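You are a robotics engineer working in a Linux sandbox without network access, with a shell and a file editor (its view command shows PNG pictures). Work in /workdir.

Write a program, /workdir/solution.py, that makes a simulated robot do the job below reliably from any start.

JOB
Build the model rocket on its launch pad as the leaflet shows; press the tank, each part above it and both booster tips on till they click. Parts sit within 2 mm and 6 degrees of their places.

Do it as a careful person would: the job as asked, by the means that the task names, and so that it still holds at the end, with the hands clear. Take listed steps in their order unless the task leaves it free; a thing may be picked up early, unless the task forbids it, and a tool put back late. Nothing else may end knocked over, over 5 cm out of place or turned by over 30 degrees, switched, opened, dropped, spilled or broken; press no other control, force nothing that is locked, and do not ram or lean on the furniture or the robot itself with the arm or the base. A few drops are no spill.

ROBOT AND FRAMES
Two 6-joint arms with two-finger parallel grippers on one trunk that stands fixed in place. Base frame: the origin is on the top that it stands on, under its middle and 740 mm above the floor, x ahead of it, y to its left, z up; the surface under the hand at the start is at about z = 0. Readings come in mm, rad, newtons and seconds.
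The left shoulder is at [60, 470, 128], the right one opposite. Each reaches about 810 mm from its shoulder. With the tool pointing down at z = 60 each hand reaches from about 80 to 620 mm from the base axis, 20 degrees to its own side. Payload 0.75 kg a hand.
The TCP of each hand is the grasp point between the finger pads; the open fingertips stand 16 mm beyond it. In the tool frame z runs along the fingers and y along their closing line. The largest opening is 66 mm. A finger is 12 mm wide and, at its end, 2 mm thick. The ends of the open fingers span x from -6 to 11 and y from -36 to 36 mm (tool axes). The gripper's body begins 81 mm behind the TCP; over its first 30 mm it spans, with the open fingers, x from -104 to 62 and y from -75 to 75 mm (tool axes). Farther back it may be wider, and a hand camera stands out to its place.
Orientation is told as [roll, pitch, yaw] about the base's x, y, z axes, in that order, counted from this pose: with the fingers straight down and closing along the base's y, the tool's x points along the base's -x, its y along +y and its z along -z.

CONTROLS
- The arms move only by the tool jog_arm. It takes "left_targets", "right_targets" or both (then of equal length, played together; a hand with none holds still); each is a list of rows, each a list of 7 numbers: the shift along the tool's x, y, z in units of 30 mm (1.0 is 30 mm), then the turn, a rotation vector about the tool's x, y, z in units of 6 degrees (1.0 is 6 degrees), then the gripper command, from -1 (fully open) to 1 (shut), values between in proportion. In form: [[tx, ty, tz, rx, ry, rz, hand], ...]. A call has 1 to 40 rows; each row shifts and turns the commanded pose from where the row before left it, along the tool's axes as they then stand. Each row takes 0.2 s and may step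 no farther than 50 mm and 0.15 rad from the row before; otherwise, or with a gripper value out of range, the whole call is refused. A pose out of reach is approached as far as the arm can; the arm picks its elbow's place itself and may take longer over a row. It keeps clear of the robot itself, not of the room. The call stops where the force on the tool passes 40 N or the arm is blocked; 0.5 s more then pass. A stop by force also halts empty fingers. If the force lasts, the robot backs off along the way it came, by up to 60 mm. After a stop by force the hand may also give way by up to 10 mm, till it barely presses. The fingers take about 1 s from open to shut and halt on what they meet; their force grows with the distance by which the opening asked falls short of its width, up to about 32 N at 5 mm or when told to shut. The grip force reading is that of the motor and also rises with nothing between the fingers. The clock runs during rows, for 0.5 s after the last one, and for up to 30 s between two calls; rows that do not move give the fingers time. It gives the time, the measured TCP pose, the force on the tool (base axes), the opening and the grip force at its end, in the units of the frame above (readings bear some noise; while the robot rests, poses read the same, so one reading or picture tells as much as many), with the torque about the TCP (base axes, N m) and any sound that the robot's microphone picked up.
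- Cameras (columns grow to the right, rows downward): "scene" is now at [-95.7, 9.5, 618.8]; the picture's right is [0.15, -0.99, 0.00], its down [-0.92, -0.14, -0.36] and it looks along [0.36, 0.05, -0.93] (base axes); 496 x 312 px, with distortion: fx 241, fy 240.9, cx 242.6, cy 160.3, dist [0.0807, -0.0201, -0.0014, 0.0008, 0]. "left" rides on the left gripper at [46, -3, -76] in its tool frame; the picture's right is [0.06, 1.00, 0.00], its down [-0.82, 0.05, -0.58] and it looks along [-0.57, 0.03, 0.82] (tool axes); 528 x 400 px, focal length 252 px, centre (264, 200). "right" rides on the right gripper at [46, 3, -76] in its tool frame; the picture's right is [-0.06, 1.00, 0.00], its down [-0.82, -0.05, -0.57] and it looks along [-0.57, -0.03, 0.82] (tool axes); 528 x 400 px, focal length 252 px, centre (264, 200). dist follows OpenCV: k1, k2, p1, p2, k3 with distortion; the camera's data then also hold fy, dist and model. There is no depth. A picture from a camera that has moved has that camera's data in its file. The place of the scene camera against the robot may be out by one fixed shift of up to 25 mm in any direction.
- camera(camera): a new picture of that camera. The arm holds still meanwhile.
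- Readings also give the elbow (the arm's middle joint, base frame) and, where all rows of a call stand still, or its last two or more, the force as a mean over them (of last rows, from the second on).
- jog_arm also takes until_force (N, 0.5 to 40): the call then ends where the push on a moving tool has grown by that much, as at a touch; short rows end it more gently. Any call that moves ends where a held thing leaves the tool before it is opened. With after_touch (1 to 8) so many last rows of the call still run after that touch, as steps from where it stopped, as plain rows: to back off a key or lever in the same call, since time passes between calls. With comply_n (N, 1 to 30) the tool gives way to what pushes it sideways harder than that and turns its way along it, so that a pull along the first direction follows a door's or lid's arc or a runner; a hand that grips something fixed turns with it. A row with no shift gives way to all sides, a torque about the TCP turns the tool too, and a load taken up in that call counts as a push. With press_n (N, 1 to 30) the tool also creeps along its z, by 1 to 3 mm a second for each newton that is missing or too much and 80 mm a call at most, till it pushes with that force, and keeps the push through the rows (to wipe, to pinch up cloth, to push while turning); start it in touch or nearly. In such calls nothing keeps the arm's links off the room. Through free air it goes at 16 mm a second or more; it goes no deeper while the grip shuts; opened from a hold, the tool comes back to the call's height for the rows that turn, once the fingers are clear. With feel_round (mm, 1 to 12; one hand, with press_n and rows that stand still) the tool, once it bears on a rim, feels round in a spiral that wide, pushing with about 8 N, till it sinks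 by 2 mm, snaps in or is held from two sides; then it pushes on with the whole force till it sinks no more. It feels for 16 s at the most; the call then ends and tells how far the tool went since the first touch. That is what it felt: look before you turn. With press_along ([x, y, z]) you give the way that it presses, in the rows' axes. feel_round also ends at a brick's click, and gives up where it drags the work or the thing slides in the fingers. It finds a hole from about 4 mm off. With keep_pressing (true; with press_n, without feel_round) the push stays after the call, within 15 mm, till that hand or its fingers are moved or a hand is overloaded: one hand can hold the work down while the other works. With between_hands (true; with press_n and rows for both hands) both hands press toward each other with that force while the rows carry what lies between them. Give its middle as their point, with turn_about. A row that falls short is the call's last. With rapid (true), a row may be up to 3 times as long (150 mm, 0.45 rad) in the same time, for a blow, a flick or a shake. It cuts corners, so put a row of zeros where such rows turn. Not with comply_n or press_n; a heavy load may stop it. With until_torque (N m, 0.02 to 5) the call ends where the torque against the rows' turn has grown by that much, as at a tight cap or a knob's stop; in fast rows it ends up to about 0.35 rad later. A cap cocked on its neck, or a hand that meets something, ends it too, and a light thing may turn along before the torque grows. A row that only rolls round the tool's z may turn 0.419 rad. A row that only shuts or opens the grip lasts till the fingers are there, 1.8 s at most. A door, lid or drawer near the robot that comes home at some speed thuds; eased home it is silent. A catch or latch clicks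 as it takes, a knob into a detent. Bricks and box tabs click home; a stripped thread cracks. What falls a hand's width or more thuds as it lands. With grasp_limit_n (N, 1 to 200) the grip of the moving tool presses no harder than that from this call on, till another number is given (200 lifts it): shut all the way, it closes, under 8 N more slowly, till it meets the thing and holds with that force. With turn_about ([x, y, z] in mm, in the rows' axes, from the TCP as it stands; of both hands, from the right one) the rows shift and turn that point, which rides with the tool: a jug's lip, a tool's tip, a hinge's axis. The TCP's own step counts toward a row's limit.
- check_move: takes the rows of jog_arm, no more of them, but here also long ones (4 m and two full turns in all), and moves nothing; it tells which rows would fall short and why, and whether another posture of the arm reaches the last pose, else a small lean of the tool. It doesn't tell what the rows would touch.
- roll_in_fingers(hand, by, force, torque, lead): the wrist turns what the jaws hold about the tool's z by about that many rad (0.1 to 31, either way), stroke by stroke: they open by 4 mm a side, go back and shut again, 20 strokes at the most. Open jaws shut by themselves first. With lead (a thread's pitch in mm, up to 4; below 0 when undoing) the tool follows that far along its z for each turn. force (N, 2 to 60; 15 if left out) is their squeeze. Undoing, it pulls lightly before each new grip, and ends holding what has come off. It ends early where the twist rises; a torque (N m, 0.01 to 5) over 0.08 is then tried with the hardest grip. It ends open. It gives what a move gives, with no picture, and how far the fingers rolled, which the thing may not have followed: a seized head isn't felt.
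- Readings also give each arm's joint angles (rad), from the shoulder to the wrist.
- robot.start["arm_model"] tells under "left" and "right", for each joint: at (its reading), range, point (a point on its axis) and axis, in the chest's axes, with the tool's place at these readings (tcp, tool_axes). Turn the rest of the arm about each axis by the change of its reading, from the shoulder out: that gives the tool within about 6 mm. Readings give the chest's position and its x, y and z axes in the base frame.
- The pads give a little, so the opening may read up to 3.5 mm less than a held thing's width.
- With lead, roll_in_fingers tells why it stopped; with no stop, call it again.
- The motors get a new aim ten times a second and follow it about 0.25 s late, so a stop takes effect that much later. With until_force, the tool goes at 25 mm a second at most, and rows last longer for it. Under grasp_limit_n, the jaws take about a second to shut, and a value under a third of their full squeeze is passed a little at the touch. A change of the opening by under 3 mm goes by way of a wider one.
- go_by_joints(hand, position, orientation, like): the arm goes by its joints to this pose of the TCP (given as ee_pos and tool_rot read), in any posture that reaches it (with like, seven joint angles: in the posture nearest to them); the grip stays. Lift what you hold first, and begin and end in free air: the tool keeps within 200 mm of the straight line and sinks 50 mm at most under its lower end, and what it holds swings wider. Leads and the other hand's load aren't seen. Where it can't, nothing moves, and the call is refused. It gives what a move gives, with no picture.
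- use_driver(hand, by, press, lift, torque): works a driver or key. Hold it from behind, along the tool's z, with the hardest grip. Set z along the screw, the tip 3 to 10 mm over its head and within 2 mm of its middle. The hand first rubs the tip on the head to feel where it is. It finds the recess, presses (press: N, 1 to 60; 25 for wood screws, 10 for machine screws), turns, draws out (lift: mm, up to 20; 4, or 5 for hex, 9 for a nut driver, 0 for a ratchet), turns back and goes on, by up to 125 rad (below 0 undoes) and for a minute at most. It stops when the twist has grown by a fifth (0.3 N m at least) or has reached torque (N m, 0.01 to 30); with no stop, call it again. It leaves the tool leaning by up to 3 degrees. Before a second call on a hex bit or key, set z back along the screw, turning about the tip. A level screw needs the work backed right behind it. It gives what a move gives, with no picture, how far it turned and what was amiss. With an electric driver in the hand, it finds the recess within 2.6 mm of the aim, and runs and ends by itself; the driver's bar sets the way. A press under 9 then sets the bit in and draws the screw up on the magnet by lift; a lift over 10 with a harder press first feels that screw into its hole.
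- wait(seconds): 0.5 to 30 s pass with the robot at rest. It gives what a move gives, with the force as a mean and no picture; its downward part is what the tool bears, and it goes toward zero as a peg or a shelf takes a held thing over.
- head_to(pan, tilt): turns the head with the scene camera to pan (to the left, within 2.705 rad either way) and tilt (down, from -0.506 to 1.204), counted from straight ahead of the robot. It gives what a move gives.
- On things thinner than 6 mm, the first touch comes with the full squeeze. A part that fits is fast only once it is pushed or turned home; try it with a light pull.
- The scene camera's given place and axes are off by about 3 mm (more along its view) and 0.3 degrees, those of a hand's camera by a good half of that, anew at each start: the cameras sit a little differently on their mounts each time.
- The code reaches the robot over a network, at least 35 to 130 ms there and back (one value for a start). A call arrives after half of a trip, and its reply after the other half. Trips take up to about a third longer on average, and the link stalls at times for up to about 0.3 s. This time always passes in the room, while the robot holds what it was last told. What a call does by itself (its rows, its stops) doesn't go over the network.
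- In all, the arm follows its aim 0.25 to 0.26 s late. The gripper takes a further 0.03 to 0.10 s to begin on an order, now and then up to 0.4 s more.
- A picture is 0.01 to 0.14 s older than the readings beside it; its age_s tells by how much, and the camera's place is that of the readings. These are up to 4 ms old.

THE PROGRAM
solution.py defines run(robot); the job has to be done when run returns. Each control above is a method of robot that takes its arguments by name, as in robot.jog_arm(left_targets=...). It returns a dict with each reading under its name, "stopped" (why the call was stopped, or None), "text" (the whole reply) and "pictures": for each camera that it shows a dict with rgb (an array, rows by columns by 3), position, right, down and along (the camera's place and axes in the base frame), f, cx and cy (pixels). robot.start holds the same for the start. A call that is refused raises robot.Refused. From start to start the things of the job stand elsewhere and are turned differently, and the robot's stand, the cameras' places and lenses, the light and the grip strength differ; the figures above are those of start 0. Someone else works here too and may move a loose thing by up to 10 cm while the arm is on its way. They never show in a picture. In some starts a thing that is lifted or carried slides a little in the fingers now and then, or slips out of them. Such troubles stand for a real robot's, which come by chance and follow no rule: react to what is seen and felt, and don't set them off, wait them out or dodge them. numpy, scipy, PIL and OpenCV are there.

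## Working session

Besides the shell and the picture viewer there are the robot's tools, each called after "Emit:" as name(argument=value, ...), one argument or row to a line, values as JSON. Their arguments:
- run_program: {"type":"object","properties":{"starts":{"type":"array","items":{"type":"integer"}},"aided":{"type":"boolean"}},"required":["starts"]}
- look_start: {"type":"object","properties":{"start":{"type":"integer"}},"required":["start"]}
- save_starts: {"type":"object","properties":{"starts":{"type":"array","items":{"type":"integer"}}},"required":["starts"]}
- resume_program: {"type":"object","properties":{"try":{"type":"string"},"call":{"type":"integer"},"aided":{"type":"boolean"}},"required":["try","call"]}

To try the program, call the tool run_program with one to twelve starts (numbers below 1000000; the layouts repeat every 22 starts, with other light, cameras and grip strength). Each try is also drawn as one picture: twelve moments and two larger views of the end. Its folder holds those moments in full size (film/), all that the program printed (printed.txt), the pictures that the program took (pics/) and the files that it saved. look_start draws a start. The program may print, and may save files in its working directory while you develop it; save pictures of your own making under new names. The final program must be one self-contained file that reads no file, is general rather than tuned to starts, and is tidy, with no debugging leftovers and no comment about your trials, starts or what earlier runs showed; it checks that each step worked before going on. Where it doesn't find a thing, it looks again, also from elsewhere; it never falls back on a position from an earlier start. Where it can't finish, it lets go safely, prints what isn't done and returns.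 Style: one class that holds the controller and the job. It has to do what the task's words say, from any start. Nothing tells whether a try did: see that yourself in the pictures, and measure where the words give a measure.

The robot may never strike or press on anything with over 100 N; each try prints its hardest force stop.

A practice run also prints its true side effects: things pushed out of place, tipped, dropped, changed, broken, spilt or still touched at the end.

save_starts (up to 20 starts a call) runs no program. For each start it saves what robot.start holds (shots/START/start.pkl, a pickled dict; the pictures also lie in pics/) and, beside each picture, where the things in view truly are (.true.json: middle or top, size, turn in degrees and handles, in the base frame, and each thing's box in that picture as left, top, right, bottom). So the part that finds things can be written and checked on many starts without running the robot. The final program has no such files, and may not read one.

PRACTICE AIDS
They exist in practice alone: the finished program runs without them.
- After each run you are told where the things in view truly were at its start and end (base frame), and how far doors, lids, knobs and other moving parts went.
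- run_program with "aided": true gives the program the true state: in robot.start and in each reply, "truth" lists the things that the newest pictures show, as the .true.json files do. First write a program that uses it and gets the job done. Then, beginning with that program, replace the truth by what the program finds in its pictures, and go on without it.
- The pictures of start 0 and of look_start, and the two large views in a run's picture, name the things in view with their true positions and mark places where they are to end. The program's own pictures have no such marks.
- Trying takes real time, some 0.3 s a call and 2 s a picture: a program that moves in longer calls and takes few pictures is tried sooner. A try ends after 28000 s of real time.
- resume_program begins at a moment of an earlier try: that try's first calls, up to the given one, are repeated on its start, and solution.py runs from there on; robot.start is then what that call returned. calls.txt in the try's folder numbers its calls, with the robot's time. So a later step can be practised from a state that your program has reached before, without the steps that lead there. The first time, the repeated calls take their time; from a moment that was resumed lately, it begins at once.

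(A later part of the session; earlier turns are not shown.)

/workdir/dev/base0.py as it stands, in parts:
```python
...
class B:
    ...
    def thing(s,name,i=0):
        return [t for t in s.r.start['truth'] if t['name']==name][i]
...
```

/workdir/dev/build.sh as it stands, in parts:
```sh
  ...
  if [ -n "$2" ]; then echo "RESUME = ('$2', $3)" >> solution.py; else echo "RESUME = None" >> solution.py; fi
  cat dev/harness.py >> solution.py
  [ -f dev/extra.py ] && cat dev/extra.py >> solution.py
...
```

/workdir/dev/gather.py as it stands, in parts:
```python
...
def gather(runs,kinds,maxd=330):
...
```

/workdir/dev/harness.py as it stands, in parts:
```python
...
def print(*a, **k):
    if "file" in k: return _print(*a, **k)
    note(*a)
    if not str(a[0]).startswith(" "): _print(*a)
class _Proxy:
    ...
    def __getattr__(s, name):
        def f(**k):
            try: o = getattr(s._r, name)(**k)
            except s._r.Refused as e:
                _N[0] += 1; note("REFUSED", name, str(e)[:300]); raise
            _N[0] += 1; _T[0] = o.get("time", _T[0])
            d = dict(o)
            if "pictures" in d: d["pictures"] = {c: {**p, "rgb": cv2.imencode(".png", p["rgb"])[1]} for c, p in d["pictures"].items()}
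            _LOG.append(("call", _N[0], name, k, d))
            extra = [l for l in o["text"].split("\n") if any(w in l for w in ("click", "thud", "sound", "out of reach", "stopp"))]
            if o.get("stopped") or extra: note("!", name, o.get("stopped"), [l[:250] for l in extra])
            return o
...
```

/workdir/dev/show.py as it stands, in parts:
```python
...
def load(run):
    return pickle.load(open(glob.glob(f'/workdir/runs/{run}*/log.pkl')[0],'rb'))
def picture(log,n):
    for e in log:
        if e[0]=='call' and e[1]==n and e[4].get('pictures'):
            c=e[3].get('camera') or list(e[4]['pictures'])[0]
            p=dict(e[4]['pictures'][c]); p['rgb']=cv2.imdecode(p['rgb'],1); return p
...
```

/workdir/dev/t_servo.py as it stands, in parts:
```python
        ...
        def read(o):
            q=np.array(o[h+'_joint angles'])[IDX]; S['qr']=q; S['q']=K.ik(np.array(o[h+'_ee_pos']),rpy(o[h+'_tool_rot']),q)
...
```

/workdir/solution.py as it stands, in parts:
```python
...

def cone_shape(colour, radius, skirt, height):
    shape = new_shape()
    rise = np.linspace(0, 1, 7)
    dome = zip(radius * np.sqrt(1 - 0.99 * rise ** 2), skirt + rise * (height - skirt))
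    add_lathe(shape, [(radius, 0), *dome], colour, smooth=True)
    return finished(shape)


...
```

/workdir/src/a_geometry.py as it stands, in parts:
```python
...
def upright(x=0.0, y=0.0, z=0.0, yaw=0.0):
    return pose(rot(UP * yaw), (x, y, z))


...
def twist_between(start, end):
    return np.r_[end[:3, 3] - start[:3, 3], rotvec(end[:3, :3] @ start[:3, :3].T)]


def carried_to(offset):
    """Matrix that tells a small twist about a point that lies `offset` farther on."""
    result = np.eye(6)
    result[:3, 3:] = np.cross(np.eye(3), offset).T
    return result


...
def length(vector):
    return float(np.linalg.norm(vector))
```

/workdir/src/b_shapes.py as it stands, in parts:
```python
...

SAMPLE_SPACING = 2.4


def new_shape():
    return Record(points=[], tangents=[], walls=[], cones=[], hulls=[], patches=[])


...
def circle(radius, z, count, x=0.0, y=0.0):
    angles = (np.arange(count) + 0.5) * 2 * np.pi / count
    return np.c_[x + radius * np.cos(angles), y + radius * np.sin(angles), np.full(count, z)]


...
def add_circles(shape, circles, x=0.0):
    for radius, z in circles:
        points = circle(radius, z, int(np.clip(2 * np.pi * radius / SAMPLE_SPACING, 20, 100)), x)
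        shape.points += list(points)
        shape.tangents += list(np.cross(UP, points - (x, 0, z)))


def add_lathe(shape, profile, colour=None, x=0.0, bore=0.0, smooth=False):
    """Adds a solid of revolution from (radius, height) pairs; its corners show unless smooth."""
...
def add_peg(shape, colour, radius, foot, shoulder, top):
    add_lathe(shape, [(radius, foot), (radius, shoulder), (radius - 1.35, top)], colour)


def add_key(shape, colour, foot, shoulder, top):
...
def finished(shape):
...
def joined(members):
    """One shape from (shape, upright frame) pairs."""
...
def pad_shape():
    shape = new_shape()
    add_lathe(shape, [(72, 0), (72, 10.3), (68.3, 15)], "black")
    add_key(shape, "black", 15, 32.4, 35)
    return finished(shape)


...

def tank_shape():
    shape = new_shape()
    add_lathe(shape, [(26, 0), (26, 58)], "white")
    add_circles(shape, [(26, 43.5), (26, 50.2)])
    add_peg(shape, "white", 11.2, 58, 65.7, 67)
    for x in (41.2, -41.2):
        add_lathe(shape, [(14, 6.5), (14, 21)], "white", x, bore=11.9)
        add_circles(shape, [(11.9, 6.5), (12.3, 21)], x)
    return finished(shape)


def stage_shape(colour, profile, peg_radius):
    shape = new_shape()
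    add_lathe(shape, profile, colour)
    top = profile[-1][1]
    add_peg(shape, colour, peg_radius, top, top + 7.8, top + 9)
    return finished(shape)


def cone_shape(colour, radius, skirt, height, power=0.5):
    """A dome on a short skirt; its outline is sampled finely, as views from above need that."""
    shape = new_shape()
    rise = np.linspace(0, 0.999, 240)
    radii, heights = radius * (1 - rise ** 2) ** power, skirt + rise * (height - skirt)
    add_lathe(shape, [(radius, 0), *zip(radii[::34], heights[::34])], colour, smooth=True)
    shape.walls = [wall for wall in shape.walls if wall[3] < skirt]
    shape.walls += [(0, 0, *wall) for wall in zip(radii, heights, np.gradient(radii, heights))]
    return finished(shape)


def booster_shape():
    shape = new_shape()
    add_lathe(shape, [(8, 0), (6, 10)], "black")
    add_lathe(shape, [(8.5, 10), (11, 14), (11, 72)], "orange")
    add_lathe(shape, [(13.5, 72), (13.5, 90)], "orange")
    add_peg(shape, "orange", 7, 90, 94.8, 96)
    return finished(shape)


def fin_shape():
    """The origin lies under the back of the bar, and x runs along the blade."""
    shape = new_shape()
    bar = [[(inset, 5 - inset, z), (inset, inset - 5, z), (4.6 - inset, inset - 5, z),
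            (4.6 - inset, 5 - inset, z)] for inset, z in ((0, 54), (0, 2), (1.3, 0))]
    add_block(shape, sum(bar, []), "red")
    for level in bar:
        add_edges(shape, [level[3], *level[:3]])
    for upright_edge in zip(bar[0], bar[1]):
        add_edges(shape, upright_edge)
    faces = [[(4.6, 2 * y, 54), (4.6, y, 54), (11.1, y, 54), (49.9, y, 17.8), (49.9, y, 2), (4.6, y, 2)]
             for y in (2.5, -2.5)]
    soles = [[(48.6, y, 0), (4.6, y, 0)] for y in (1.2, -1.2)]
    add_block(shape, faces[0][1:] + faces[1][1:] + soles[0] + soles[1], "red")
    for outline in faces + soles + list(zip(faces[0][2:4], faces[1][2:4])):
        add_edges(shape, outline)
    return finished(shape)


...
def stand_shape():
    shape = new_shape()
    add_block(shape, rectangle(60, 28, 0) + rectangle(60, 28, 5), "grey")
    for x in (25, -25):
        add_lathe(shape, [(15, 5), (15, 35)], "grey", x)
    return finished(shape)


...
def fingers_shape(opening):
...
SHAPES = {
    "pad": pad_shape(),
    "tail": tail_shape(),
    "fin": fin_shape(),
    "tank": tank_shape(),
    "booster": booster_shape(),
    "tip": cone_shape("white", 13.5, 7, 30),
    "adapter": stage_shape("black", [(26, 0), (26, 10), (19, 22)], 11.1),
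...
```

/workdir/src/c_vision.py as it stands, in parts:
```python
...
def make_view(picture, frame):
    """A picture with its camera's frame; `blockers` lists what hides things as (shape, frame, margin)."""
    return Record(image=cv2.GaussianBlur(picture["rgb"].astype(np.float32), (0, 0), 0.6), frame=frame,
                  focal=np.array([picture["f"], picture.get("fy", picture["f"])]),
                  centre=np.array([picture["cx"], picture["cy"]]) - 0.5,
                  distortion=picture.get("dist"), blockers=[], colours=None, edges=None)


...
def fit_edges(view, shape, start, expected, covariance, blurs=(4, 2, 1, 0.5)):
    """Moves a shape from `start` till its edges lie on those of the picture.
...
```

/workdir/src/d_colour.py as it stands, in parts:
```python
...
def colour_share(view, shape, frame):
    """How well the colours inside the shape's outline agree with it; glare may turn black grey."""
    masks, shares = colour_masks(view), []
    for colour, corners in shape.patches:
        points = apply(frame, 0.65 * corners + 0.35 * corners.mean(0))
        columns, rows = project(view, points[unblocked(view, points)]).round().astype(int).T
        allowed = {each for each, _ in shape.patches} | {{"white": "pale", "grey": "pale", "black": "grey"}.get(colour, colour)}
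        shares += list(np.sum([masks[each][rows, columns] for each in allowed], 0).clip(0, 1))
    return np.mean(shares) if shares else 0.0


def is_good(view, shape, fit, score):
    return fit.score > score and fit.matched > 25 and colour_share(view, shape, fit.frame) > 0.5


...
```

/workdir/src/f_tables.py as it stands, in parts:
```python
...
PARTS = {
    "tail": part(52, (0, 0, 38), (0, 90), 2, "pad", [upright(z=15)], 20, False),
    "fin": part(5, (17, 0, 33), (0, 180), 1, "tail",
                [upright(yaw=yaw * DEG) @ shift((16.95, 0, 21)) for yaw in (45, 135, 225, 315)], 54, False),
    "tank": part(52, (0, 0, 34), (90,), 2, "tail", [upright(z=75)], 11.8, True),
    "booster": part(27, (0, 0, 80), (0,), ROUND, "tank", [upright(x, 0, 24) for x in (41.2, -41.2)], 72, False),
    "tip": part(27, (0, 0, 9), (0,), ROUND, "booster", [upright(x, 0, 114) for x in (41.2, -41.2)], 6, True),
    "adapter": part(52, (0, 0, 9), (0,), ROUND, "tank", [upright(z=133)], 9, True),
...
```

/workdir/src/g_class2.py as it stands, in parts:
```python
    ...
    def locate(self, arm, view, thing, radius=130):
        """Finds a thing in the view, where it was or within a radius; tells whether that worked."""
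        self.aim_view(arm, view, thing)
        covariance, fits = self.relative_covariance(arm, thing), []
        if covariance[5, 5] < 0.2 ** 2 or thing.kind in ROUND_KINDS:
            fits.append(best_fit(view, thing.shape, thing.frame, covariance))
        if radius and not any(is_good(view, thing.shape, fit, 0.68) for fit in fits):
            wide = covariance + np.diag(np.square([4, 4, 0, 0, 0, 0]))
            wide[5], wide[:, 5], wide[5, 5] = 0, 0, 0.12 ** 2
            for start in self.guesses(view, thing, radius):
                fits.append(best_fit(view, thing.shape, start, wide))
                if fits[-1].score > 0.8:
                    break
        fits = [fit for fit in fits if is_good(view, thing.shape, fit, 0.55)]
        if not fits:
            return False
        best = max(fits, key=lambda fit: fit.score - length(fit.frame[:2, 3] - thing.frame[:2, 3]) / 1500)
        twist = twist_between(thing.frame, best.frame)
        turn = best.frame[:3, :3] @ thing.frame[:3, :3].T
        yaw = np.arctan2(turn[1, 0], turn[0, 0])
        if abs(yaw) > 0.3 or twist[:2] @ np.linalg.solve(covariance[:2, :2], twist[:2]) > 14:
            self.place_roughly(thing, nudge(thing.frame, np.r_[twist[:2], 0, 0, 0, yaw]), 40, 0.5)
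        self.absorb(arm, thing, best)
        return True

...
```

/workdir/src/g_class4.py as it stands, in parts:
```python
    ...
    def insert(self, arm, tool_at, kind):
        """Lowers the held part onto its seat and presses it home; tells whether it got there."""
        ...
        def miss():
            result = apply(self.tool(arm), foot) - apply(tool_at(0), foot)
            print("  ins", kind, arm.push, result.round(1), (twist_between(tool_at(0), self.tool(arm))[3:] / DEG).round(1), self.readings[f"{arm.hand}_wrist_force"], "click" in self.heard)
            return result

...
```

View /workdir/pics/show.png

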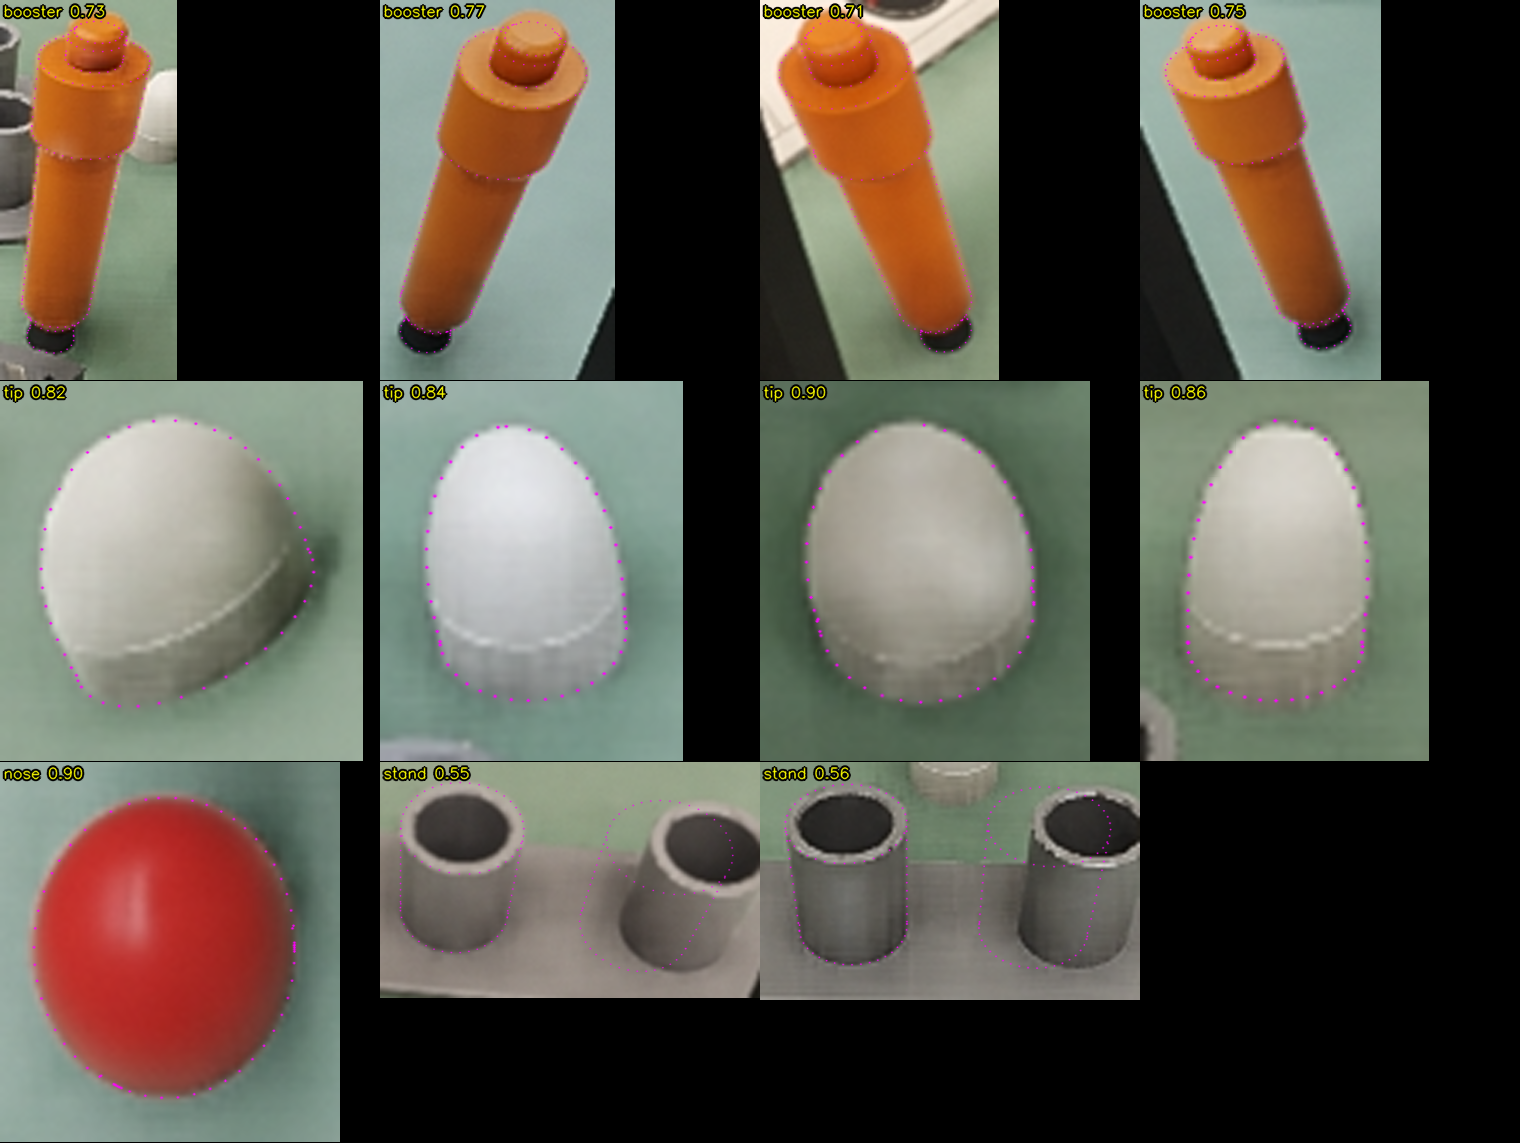

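```bash
cd /workdir/dev; python - <<'E'
import json,glob
seen=set()
for f in glob.glob('/workdir/shots/[0-3]/pics/*scene.true.json'):
    for t in json.load(open(f))['things']:
        if (t['name'],tuple(t['size'])) not in seen: seen.add((t['name'],tuple(t['size']))); print(t['name'],t['size'],t['foot_top_z'])
E
cat > scan.py <<'E'
from show import *
def scan(views,make,P,steps,rounds=3):
    C=np.diag(np.square([3,3,2,.006,.006,.01])); frames=[f for v,f in views]
    def score(P,keep=False):
        sh=make(**P); tot=[]
        for i,(v,f0) in enumerate(views):
            fit=fit_edges(v,sh,frames[i],f0,C,(1,.5)); tot.append(fit.score)
            if keep: frames[i]=fit.frame
        return np.mean(tot)
    for r in range(rounds):
        for k,st in steps.items():
            st=st/(1+r*.7); xs=P[k]+st*np.arange(-2,3); ys=np.array([score({**P,k:x}) for x in xs])
            a=np.polyfit(xs-P[k],ys,2); best=xs[ys.argmax()]
            if a[0]<0 and abs(a[1]/2/a[0])<2*st: best=P[k]-a[1]/2/a[0]
            P[k]=best; s=score(P,True)
        print(round(s,3),{k:round(float(x),2) for k,x in P.items()},flush=True)
    return P
def views_of(g,kind,n):
    out=[]; c=[x for x in g if x[0]==kind]
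    for x in c[::max(1,len(c)//n)]:
        v=make_view(x[1],x[2]); v.blockers=x[3]; out.append((v,x[4]))
    return out
E
cat > /tmp/c1.py <<'E'
import sys; sys.path.insert(0,'/workdir/dev')
from scan import *
g=pickle.load(open('/tmp/gather.pkl','rb'))
def booster(rn,rb0,zb0,zb1,rb,zc,zt,rp,ch):
    shape = new_shape()
    add_lathe(shape, [(rn, 0), (6, zb0)], "black",smooth=True)
    add_lathe(shape, [(rb0, zb0), (rb, zb1), (rb, zc)], "orange")
    add_lathe(shape, [(13.5, zc), (13.5, zt)], "orange")
    add_lathe(shape, [(rp, zt), (rp, 96-ch), (rp - ch, 96)], 'orange')
    return finished(shape)
def tip(sk,pw,seam):
    s=cone_shape('white',13.5,sk,30,pw); s.points=list(s.points); s.tangents=list(s.tangents); add_circles(s,[(13.5,seam)]); return finished(s)
if sys.argv[1]=='b': scan(views_of(g,'booster',20),booster,dict(rn=8,rb0=8.5,zb0=10,zb1=14,rb=11,zc=70,zt=88,rp=7,ch=1.3),dict(zt=.8,zc=.8,rb=.2,rp=.2,rn=.3,zb0=.8,zb1=.8,rb0=.4,ch=.3))
else: scan(views_of(g,'tip',30),tip,dict(sk=8.5,pw=.5,seam=9),dict(seam=.5,sk=1,pw=.04))
E
python /tmp/c1.py b & python /tmp/c1.py t; wait
```

```text
launch pad [144.0, 144.0, 35.0] [0.0, 35.0]
tail section [52.0, 52.0, 72.0] [0.0, 72.0]
fin [50.0, 10.0, 54.0] [5.0, 59.0]
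booster [27.0, 27.0, 96.0] [0.0, 96.0]
fuel tank [110.0, 52.0, 67.0] [0.0, 67.0]
booster tip [27.0, 27.0, 30.0] [0.0, 30.0]
stage adapter [52.0, 52.0, 31.0] [0.0, 31.0]
upper stage [38.0, 38.0, 49.0] [0.0, 49.0]
nose cone [38.0, 38.0, 48.0] [0.0, 48.0]
leaflet [420.0, 193.0, 265.0] [0.0, 265.0]
booster stand [120.0, 56.0, 35.0] [0.0, 35.0]
0.857 {'sk': 7.36, 'pw': 0.48, 'seam': 8.62}
0.858 {'sk': 7.53, 'pw': 0.49, 'seam': 8.63}
0.821 {'rn': 8.32, 'rb0': 8.35, 'zb0': 9.75, 'zb1': 12.76, 'rb': 10.82, 'zc': 70.22, 'zt': 88.0, 'rp': 6.8, 'ch': 1.49}
0.857 {'sk': 7.58, 'pw': 0.47, 'seam': 8.59}
0.824 {'rn': 8.49, 'rb0': 8.18, 'zb0': 9.68, 'zb1': 12.93, 'rb': 10.79, 'zc': 70.38, 'zt': 87.6, 'rp': 6.82, 'ch': 1.56}
0.825 {'rn': 8.46, 'rb0': 8.21, 'zb0': 9.52, 'zb1': 12.99, 'rb': 10.8, 'zc': 70.44, 'zt': 87.62, 'rp': 6.85, 'ch': 1.57}
```

```bash
cd /workdir; python - <<'E'
p='src/b_shapes.py'; s=open(p).read()
a=s.index("def booster_shape"); b=s.index("def fin_shape")
s=s[:a]+'''def booster_shape():
    shape = new_shape()
    add_lathe(shape, [(8.5, 0), (6, 9.6)], "black", smooth=True)
    add_lathe(shape, [(8.2, 9.6), (10.8, 13), (10.8, 70.3)], "orange")
    add_lathe(shape, [(13.5, 70.3), (13.5, 87.7)], "orange")
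    add_peg(shape, "orange", 6.85, 87.7, 94.5, 96)
    return finished(shape)


'''+s[b:]
s=s.replace("def cone_shape(colour, radius, skirt, height, power=0.5):","def cone_shape(colour, radius, skirt, height):")
s=s.replace("radius * (1 - rise ** 2) ** power","radius * np.sqrt(1 - rise ** 2)")
s=s.replace('''np.gradient(radii, heights))]
''','''np.gradient(radii, heights))]
    add_circles(shape, [(radius, skirt)])
''')
s=s.replace('cone_shape("white", 13.5, 7, 30)','cone_shape("white", 13.5, 8.5, 30)').replace("for x in (25, -25):","for x in (30, -30):")
open(p,'w').write(s)
E
cd dev; cat > /tmp/c2.py <<'E'
import sys; sys.path.insert(0,'/workdir/dev')
from scan import *
def collect(pred,n):
    out=[]
    for run in ['011_start0','011_start2','011_start3','009_start1']:
        log=load(run)
        for e in log:
            if e[0]=='fit' and e[2]=='locate' and e[3]['ok'] and pred(e[3]):
                d=e[3]; v=make_view(picture(log,e[1]),d['cam0']); v.blockers=[(fingers_shape(d['width']),d['tool'],2)]
                if d['held']: v.blockers.append((SHAPES[d['held'][0]],d['tool']@d['held'][1],1))
                out.append((v,d['fit'].frame))
    return out[::max(1,len(out)//n)]
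def pad(zs,zt,rt,zk,zsh):
    shape = new_shape()
    add_lathe(shape, [(72, 0), (72, zs), (rt, zt)], "black")
    add_key(shape, "black", zt, zsh, zk)
    return finished(shape)
def tank(x,z0,z1,ro,ri,rt,zt,rp,b0,b1):
    shape = new_shape()
    add_lathe(shape, [(26, 0), (26, zt)], "white")
    add_circles(shape, [(26, b0), (26, b1)])
    add_peg(shape, "white", rp, zt, 65.7, 67)
    for x in (x, -x):
        add_lathe(shape, [(ro, z0), (ro, z1)], "white", x, bore=ri)
        add_circles(shape, [(ri, z0), (rt, z1)], x)
    return finished(shape)
if sys.argv[1]=='p':
    scan(collect(lambda d:d['kind']=='pad' and not d['mounted'] and not d['held'],14),pad,dict(zs=10.3,zt=15,rt=68.3,zk=35,zsh=32.4),dict(zt=.6,zs=.6,rt=.4,zk=.5,zsh=.5),2)
    def pt(z): return joined([(SHAPES['pad'],np.eye(4)),(SHAPES['tail'],upright(z=z))])
    scan(collect(lambda d:d['kind']=='pad' and len(d['mounted'])==1,20),pt,dict(z=15.5),dict(z=.6),2)
else:
    g=pickle.load(open('/tmp/gather.pkl','rb'))
    scan(views_of(g,'tank',9)+collect(lambda d:d['kind']=='tank',8),tank,dict(x=41.2,z0=7,z1=22,ro=14,ri=11.9,rt=12.3,zt=58,rp=11.2,b0=43.5,b1=50.2),dict(z1=1.2,z0=1.2,x=.4,ro=.3,ri=.3,rt=.3,zt=.5,rp=.2,b0=.5,b1=.5))
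E
python /tmp/c2.py p & python /tmp/c2.py t; wait
```

```text
0.78 {'zs': 10.69, 'zt': 15.09, 'rt': 68.1, 'zk': 34.89, 'zsh': 31.81}
0.78 {'zs': 10.69, 'zt': 15.28, 'rt': 68.11, 'zk': 34.68, 'zsh': 31.86}
0.806 {'z': 15.21}
0.807 {'z': 15.2}
0.772 {'x': 40.75, 'z0': 7.83, 'z1': 23.35, 'ro': 14.44, 'ri': 12.08, 'rt': 11.7, 'zt': 57.94, 'rp': 11.6, 'b0': 44.5, 'b1': 50.13}
0.796 {'x': 40.72, 'z0': 8.2, 'z1': 21.94, 'ro': 14.52, 'ri': 11.94, 'rt': 11.35, 'zt': 57.52, 'rp': 11.71, 'b0': 44.17, 'b1': 49.68}
0.801 {'x': 40.58, 'z0': 8.74, 'z1': 22.43, 'ro': 14.45, 'ri': 11.79, 'rt': 11.24, 'zt': 57.54, 'rp': 11.74, 'b0': 44.17, 'b1': 49.83}
```

```bash
cd /workdir; python - <<'E'
p='src/b_shapes.py'; s=open(p).read()
s=s.replace('[(72, 0), (72, 10.3), (68.3, 15)]','[(72, 0), (72, 11.2), (68.1, 15.8)]').replace('add_key(shape, "black", 15, 32.4, 35)','add_key(shape, "black", 15.8, 32.4, 35.2)')
a=s.index("def tank_shape"); b=s.index("def stage_shape")
s=s[:a]+'''def tank_shape():
    shape = new_shape()
    add_lathe(shape, [(26, 0), (26, 57.8)], "white")
    add_circles(shape, [(26, 44.2), (26, 50)])
    shape.patches.append(("red", np.vstack([circle(25, z, 6) for z in (44, 50)])))
    add_peg(shape, "white", 11.6, 57.8, 65.7, 67)
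    for x in (RING, -RING):
        add_lathe(shape, [(14.5, 9.3), (14.5, 23.3)], "white", x, bore=11.4)
        add_circles(shape, [(11.6, 9.3), (11.3, 23.3)], x)
    return finished(shape)


'''+s[b:]
s=s.replace("SAMPLE_SPACING = 2.4\n","SAMPLE_SPACING = 2.4\nRING = 40.6                              # from the tank's axis to that of a booster\n")
open(p,'w').write(s)
p='src/f_tables.py'; s=open(p).read()
s=s.replace("[upright(z=15)], 20,","[upright(z=16)], 19,").replace("(16.95, 0, 21)","(16.95, 0, 22)").replace("z=75","z=76").replace("upright(x, 0, 24) for x in (41.2, -41.2)], 72","upright(x, 0, 29.5) for x in (RING, -RING)], 70").replace("upright(x, 0, 114) for x in (41.2, -41.2)], 6","upright(x, 0, 117.3) for x in (RING, -RING)], 8.3").replace("z=133","z=134").replace("z=155","z=156").replace("z=195","z=196").replace("(0, 0, 80)","(0, 0, 79)")
open(p,'w').write(s)
p='src/d_colour.py'; s=open(p).read()
s=s.replace("return np.mean(shares) if shares else 0.0","return np.mean(shares) if len(shares) > 9 else 1.0").replace("fit.matched > 25","fit.matched > 18")
open(p,'w').write(s)
p='src/g_class2.py'; s=open(p).read()
s=s.replace("if radius and not any(is_good(view, thing.shape, fit, 0.68) for fit in fits):","if radius and not any(is_good(view, thing.shape, fit, 0.58) for fit in fits):")
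a=s.index("        best = max(fits, key=lambda fit: fit.score - length"); b=s.index("        if abs(yaw) > 0.3")
s=s[:a]+'''        best = max(fits, key=lambda fit: fit.score - length(fit.frame[:2, 3] - thing.frame[:2, 3]) / 1500
                   - 0.1 * thing.seen * abs(yaw_between(thing.frame, fit.frame)))
        twist, yaw = twist_between(thing.frame, best.frame), yaw_between(thing.frame, best.frame)
'''+s[b:]
open(p,'w').write(s)
p='src/a_geometry.py'; s=open(p).read()
s=s.replace("def carried_to(",'''def yaw_between(start, end):
    turn = end[:3, :3] @ start[:3, :3].T
    return np.arctan2(turn[1, 0], turn[0, 0])


def carried_to(''')
open(p,'w').write(s)
p='src/g_class4.py'; s=open(p).read()
s=s.replace('"click" in self.heard','"snap" in self.heard')
open(p,'w').write(s)
p='dev/harness.py'; s=open(p).read()
s=s.replace('("click", "thud", "sound", "out of reach", "stopp")','("heard", "out of reach", "stopp", "left the", "slip")')
open(p,'w').write(s)
E
dev/build.sh dev
```

```text
1463 solution.py
```

Emit:
run_program(
  starts=[0,1,2,3,4,8],
)

```text
start 0: the program ran to its end; ended at 629 s after 414 calls; force stops 0; side effects: none; picture: runs/012_start0/film.png
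truly, at the start (base frame, mm): launch pad middle [139.0, -16.0, 18.0], turned -91.0 degrees; tail section middle [155.0, -255.0, 36.0], turned -50.0 degrees; fin middle [77.0, 248.0, 32.0], turned -1.0 degrees; fin middle [76.0, 202.0, 32.0], turned -1.0 degrees; fin middle [76.0, 156.0, 32.0], turned -1.0 degrees; fin middle [75.0, 110.0, 32.0], turned -1.0 degrees; booster middle [252.0, 135.0, 48.0], turned 26.0 degrees; booster middle [-43.0, 296.0, 48.0], turned -6.0 degrees; fuel tank middle [27.0, -206.0, 34.0], turned -91.0 degrees; booster tip middle [317.0, 248.0, 15.0], turned -132.0 degrees; booster tip middle [318.0, 155.0, 15.0], turned -142.0 degrees; stage adapter middle [305.0, -47.0, 16.0], turned -56.0 degrees; upper stage middle [243.0, -130.0, 25.0], turned 90.0 degrees; nose cone middle [167.0, -378.0, 24.0], turned 14.0 degrees; leaflet middle [489.0, 84.0, 133.0], turned -91.0 degrees; booster stand middle [244.0, 245.0, 18.0], turned -90.0 degrees
truly, at the end (base frame, mm): launch pad middle [138.0, -16.0, 18.0], turned -91.0 degrees; tail section middle [139.0, -16.0, 52.0], turned -91.0 degrees; fin middle [169.0, 13.0, 49.0], turned 44.0 degrees; fin middle [108.0, -46.0, 49.0], turned -136.0 degrees; fin middle [168.0, -46.0, 49.0], turned -46.0 degrees; fin middle [109.0, 14.0, 49.0], turned 134.0 degrees; booster middle [138.0, -57.0, 78.0], turned -3.0 degrees; booster middle [139.0, 24.0, 78.0], turned 8.0 degrees; fuel tank middle [139.0, -16.0, 110.0], turned 89.0 degrees; booster tip middle [138.0, -57.0, 133.0], turned -178.0 degrees; booster tip middle [139.0, 24.0, 133.0], turned 173.0 degrees; stage adapter middle [139.0, -16.0, 150.0], turned -119.0 degrees; upper stage middle [138.0, -16.0, 181.0], turned 122.0 degrees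; nose cone middle [138.0, -15.0, 221.0], turned -32.0 degrees; booster stand middle [244.0, 245.0, 18.0], turned -90.0 degrees; fin rack middle [75.0, 187.0, 8.0], turned -92.0 degrees

start 1: the program ran to its end; ended at 538 s after 348 calls; force stops 0; side effects: none; picture: runs/012_start1/film.png
truly, at the start (base frame, mm): launch pad middle [156.0, 17.0, 18.0], turned -93.0 degrees; tail section middle [15.0, -143.0, 36.0], turned 9.0 degrees; fin middle [140.0, 329.0, 32.0], turned 2.0 degrees; fin middle [141.0, 283.0, 32.0], turned 2.0 degrees; fin middle [143.0, 237.0, 32.0], turned 2.0 degrees; fin middle [144.0, 191.0, 32.0], turned 2.0 degrees; booster middle [306.0, -47.0, 48.0], turned 129.0 degrees; booster middle [319.0, 42.0, 48.0], turned -60.0 degrees; fuel tank middle [155.0, -143.0, 34.0], turned 51.0 degrees; booster tip middle [248.0, 129.0, 15.0], turned -23.0 degrees; booster tip middle [8.0, 199.0, 15.0], turned 144.0 degrees; stage adapter middle [22.0, -290.0, 16.0], turned 90.0 degrees; upper stage middle [270.0, -221.0, 25.0], turned 9.0 degrees; nose cone middle [144.0, -311.0, 24.0], turned -69.0 degrees; leaflet middle [487.0, 3.0, 133.0], turned -84.0 degrees; booster stand middle [244.0, 295.0, 18.0], turned -90.0 degrees
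truly, at the end (base frame, mm): launch pad middle [155.0, 18.0, 18.0], turned -92.0 degrees; tail section middle [155.0, 19.0, 52.0], turned 87.0 degrees; fin middle [126.0, 50.0, 49.0], turned 132.0 degrees; fin middle [123.0, -9.0, 49.0], turned -138.0 degrees; fin middle [183.0, -12.0, 49.0], turned -48.0 degrees; booster middle [152.0, -22.0, 78.0], turned 153.0 degrees; booster middle [157.0, 59.0, 78.0], turned 59.0 degrees; fuel tank middle [155.0, 19.0, 110.0], turned -93.0 degrees; booster tip middle [157.0, 58.0, 133.0], turned -38.0 degrees; booster tip middle [152.0, -22.0, 133.0], turned 171.0 degrees; stage adapter middle [56.0, -333.0, 16.0], turned 89.0 degrees; upper stage middle [270.0, -221.0, 25.0], turned 9.0 degrees; nose cone middle [144.0, -311.0, 24.0], turned -69.0 degrees; booster stand middle [244.0, 295.0, 18.0], turned -90.0 degrees; fin rack middle [141.0, 259.0, 8.0], turned -88.0 degrees
^^
  File "solution.py", line 1239, in pick
    raise RuntimeError(f"the {thing.kind} is not to be seen")
RuntimeError: the adapter is not to be seen

start 2: the program ran to its end; ended at 151 s after 78 calls; force stops 0; side effects: none; picture: runs/012_start2/film.png
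truly, at the start (base frame, mm): launch pad middle [174.0, -51.0, 18.0], turned -96.0 degrees; tail section middle [313.0, -161.0, 36.0], turned -151.0 degrees; fin middle [103.0, 220.0, 32.0], turned 1.0 degrees; fin middle [104.0, 174.0, 32.0], turned 1.0 degrees; fin middle [105.0, 128.0, 32.0], turned 1.0 degrees; fin middle [106.0, 82.0, 32.0], turned 1.0 degrees; booster middle [3.0, 189.0, 48.0], turned 84.0 degrees; booster middle [288.0, 99.0, 48.0], turned 73.0 degrees; fuel tank middle [161.0, -220.0, 34.0], turned -65.0 degrees; booster tip middle [176.0, 199.0, 15.0], turned 76.0 degrees; booster tip middle [158.0, 362.0, 15.0], turned -159.0 degrees; stage adapter middle [307.0, -244.0, 16.0], turned -173.0 degrees; upper stage middle [313.0, -57.0, 25.0], turned 0.0 degrees; nose cone middle [271.0, -381.0, 24.0], turned 174.0 degrees; leaflet middle [469.0, 26.0, 133.0], turned -92.0 degrees; booster stand middle [244.0, 245.0, 18.0], turned -90.0 degrees
truly, at the end (base frame, mm): launch pad middle [173.0, -51.0, 18.0], turned -97.0 degrees; tail section middle [173.0, -51.0, 52.0], turned -98.0 degrees; fin middle [148.0, -17.0, 49.0], turned 128.0 degrees; fin middle [104.0, 176.0, 32.0], turned 1.0 degrees; fin middle [104.0, 130.0, 32.0], turned 1.0 degrees; fin middle [105.0, 84.0, 32.0], turned 1.0 degrees; booster middle [3.0, 189.0, 48.0], turned 84.0 degrees; booster middle [288.0, 99.0, 48.0], turned 73.0 degrees; fuel tank middle [161.0, -220.0, 34.0], turned -65.0 degrees; booster tip middle [176.0, 199.0, 15.0], turned 76.0 degrees; booster tip middle [158.0, 362.0, 15.0], turned -159.0 degrees; stage adapter middle [307.0, -244.0, 16.0], turned -173.0 degrees; upper stage middle [313.0, -57.0, 25.0], turned 0.0 degrees; nose cone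 middle [271.0, -381.0, 24.0], turned 174.0 degrees; fin rack middle [103.0, 153.0, 8.0], turned -89.0 degrees; booster stand middle [244.0, 245.0, 18.0], turned -90.0 degrees
^^^^^^
  File "solution.py", line 1234, in pick
    raise RuntimeError(f"the {thing.kind} is not to be seen")
RuntimeError: the fin is not to be seen

start 3: the program ran to its end; ended at 629 s after 394 calls; force stops 0; side effects: none; picture: runs/012_start3/film.png
truly, at the start (base frame, mm): launch pad middle [136.0, 3.0, 18.0], turned -90.0 degrees; tail section middle [31.0, -194.0, 36.0], turned -108.0 degrees; fin middle [161.0, 312.0, 32.0], turned -2.0 degrees; fin middle [159.0, 266.0, 32.0], turned -2.0 degrees; fin middle [158.0, 220.0, 32.0], turned -2.0 degrees; fin middle [156.0, 174.0, 32.0], turned -2.0 degrees; booster middle [59.0, 159.0, 48.0], turned 90.0 degrees; booster middle [255.0, -21.0, 48.0], turned -71.0 degrees; fuel tank middle [197.0, -342.0, 34.0], turned 118.0 degrees; booster tip middle [315.0, 211.0, 15.0], turned 104.0 degrees; booster tip middle [316.0, 44.0, 15.0], turned -7.0 degrees; stage adapter middle [244.0, -189.0, 16.0], turned 143.0 degrees; upper stage middle [297.0, -337.0, 25.0], turned -32.0 degrees; nose cone middle [7.0, -264.0, 24.0], turned 92.0 degrees; leaflet middle [506.0, -12.0, 133.0], turned -91.0 degrees; booster stand middle [244.0, 245.0, 18.0], turned -90.0 degrees
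truly, at the end (base frame, mm): launch pad middle [136.0, 3.0, 18.0], turned -90.0 degrees; tail section middle [136.0, 3.0, 52.0], turned -90.0 degrees; fin middle [166.0, -27.0, 49.0], turned -45.0 degrees; fin middle [106.0, -27.0, 49.0], turned -135.0 degrees; fin middle [106.0, 32.0, 49.0], turned 135.0 degrees; booster middle [136.0, 43.0, 78.0], turned 90.0 degrees; booster middle [136.0, -38.0, 78.0], turned -88.0 degrees; fuel tank middle [136.0, 3.0, 110.0], turned 90.0 degrees; booster tip middle [136.0, -38.0, 133.0], turned 43.0 degrees; booster tip middle [136.0, 43.0, 133.0], turned -37.0 degrees; stage adapter middle [136.0, 3.0, 150.0], turned 142.0 degrees; upper stage middle [136.0, 3.0, 181.0], turned 14.0 degrees; nose cone middle [136.0, 3.0, 220.0], turned 76.0 degrees; booster stand middle [244.0, 245.0, 18.0], turned -90.0 degrees; fin rack middle [157.0, 246.0, 8.0], turned -92.0 degrees

start 4: the program ran to its end; ended at 53 s after 16 calls; force stops 0; side effects: none; picture: runs/012_start4/film.png
truly, at the start (base frame, mm): launch pad middle [149.0, 23.0, 18.0], turned -94.0 degrees; tail section middle [-41.0, -156.0, 36.0], turned -94.0 degrees; fin middle [41.0, 311.0, 32.0], turned 6.0 degrees; fin middle [46.0, 265.0, 32.0], turned 6.0 degrees; fin middle [51.0, 220.0, 32.0], turned 6.0 degrees; fin middle [56.0, 174.0, 32.0], turned 6.0 degrees; booster middle [244.0, 161.0, 48.0], turned 45.0 degrees; booster middle [300.0, 17.0, 48.0], turned 102.0 degrees; fuel tank middle [-11.0, -332.0, 34.0], turned 147.0 degrees; booster tip middle [302.0, -38.0, 15.0], turned 139.0 degrees; booster tip middle [304.0, 257.0, 15.0], turned -170.0 degrees; stage adapter middle [141.0, -120.0, 16.0], turned -106.0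 degrees; upper stage middle [392.0, -252.0, 25.0], turned -53.0 degrees; nose cone middle [106.0, -202.0, 24.0], turned -129.0 degrees; leaflet middle [447.0, 65.0, 133.0], turned -91.0 degrees; booster stand middle [194.0, 295.0, 18.0], turned -90.0 degrees
truly, at the end (base frame, mm): launch pad middle [149.0, 23.0, 18.0], turned -94.0 degrees; tail section middle [-49.0, -248.0, 36.0], turned -93.0 degrees; fin middle [41.0, 311.0, 32.0], turned 6.0 degrees; fin middle [46.0, 265.0, 32.0], turned 6.0 degrees; fin middle [51.0, 220.0, 32.0], turned 6.0 degrees; fin middle [56.0, 174.0, 32.0], turned 6.0 degrees; booster middle [244.0, 161.0, 48.0], turned 45.0 degrees; booster middle [300.0, 17.0, 48.0], turned 102.0 degrees; booster tip middle [302.0, -38.0, 15.0], turned 139.0 degrees; booster tip middle [304.0, 257.0, 15.0], turned -170.0 degrees; stage adapter middle [141.0, -120.0, 16.0], turned -106.0 degrees; upper stage middle [392.0, -252.0, 25.0], turned -53.0 degrees; nose cone middle [106.0, -202.0, 24.0], turned -129.0 degrees; booster stand middle [194.0, 295.0, 18.0], turned -90.0 degrees; fin rack middle [48.0, 242.0, 8.0], turned -84.0 degrees
^^^^^
  File "solution.py", line 1239, in pick
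    raise RuntimeError(f"the {thing.kind} is not to be seen")
RuntimeError: the tail is not to be seen

start 8: the program ran to its end; ended at 463 s after 286 calls; force stops 0; side effects: none; picture: runs/012_start8/film.png
truly, at the start (base frame, mm): launch pad middle [160.0, -24.0, 18.0], turned -8.0 degrees; tail section middle [112.0, -287.0, 36.0], turned 104.0 degrees; fin middle [98.0, 247.0, 32.0], turned -37.0 degrees; fin middle [70.0, 211.0, 32.0], turned -37.0 degrees; fin middle [42.0, 174.0, 32.0], turned -37.0 degrees; fin middle [14.0, 137.0, 32.0], turned -37.0 degrees; booster middle [314.0, 324.0, 48.0], turned -131.0 degrees; booster middle [288.0, -145.0, 48.0], turned -120.0 degrees; fuel tank middle [214.0, -262.0, 34.0], turned 54.0 degrees; booster tip middle [2.0, -147.0, 15.0], turned 49.0 degrees; booster tip middle [237.0, 390.0, 15.0], turned -65.0 degrees; stage adapter middle [303.0, 101.0, 16.0], turned -176.0 degrees; upper stage middle [223.0, -436.0, 25.0], turned 140.0 degrees; nose cone middle [203.0, -163.0, 24.0], turned -101.0 degrees; leaflet middle [498.0, -19.0, 133.0], turned -93.0 degrees; booster stand middle [244.0, 245.0, 18.0], turned -90.0 degrees
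truly, at the end (base frame, mm): launch pad middle [160.0, -22.0, 18.0], turned -8.0 degrees; fin middle [135.0, 12.0, 49.0], turned 125.0 degrees; fin middle [125.0, -47.0, 49.0], turned -145.0 degrees; fin middle [184.0, -56.0, 49.0], turned -54.0 degrees; booster middle [119.0, -15.0, 78.0], turned 86.0 degrees; booster middle [199.0, -29.0, 78.0], turned -30.0 degrees; fuel tank middle [160.0, -22.0, 110.0], turned 171.0 degrees; booster tip middle [2.0, -147.0, 15.0], turned 49.0 degrees; booster tip middle [120.0, -16.0, 134.0], turned 134.0 degrees; stage adapter middle [303.0, 101.0, 16.0], turned -176.0 degrees; upper stage middle [223.0, -436.0, 25.0], turned 140.0 degrees; nose cone middle [203.0, -163.0, 24.0], turned -101.0 degrees; fin rack middle [60.0, 200.0, 8.0], turned -128.0 degrees
^^^^^^^^^^
  File "solution.py", line 892, in follow
    raise RuntimeError(f"the {arm.hand} arm was stopped")
RuntimeError: the left arm was stopped
```

```bash
cd /workdir; ls; wc -l src/*.py; ls runs | tail -12; cat dev/build.sh
```

```text
dev
pics
runs
shots
solution.py
src
start0
   82 src/a_geometry.py
  249 src/b_shapes.py
  187 src/c_vision.py
  107 src/d_colour.py
   82 src/e_kinematics.py
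   87 src/f_tables.py
  180 src/g_class1.py
  167 src/g_class2.py
   58 src/g_class3.py
  185 src/g_class4.py
 1384 total
009_start2
010_start0
011_start0
011_start1
011_start2
011_start3
012_start0
012_start1
012_start2
012_start3
012_start4
012_start8
#!/bin/bash
# usage: build.sh final | dev [run call]
cd /workdir
cat src/*.py > solution.py
if [ "$1" != final ]; then
  if [ -n "$2" ]; then echo "RESUME = ('$2', $3)" >> solution.py; else echo "RESUME = None" >> solution.py; fi
  cat dev/harness.py >> solution.py
  [ -f dev/extra.py ] && cat dev/extra.py >> solution.py
fi
python -c "import ast;ast.parse(open('solution.py').read())" && wc -l solution.py
```

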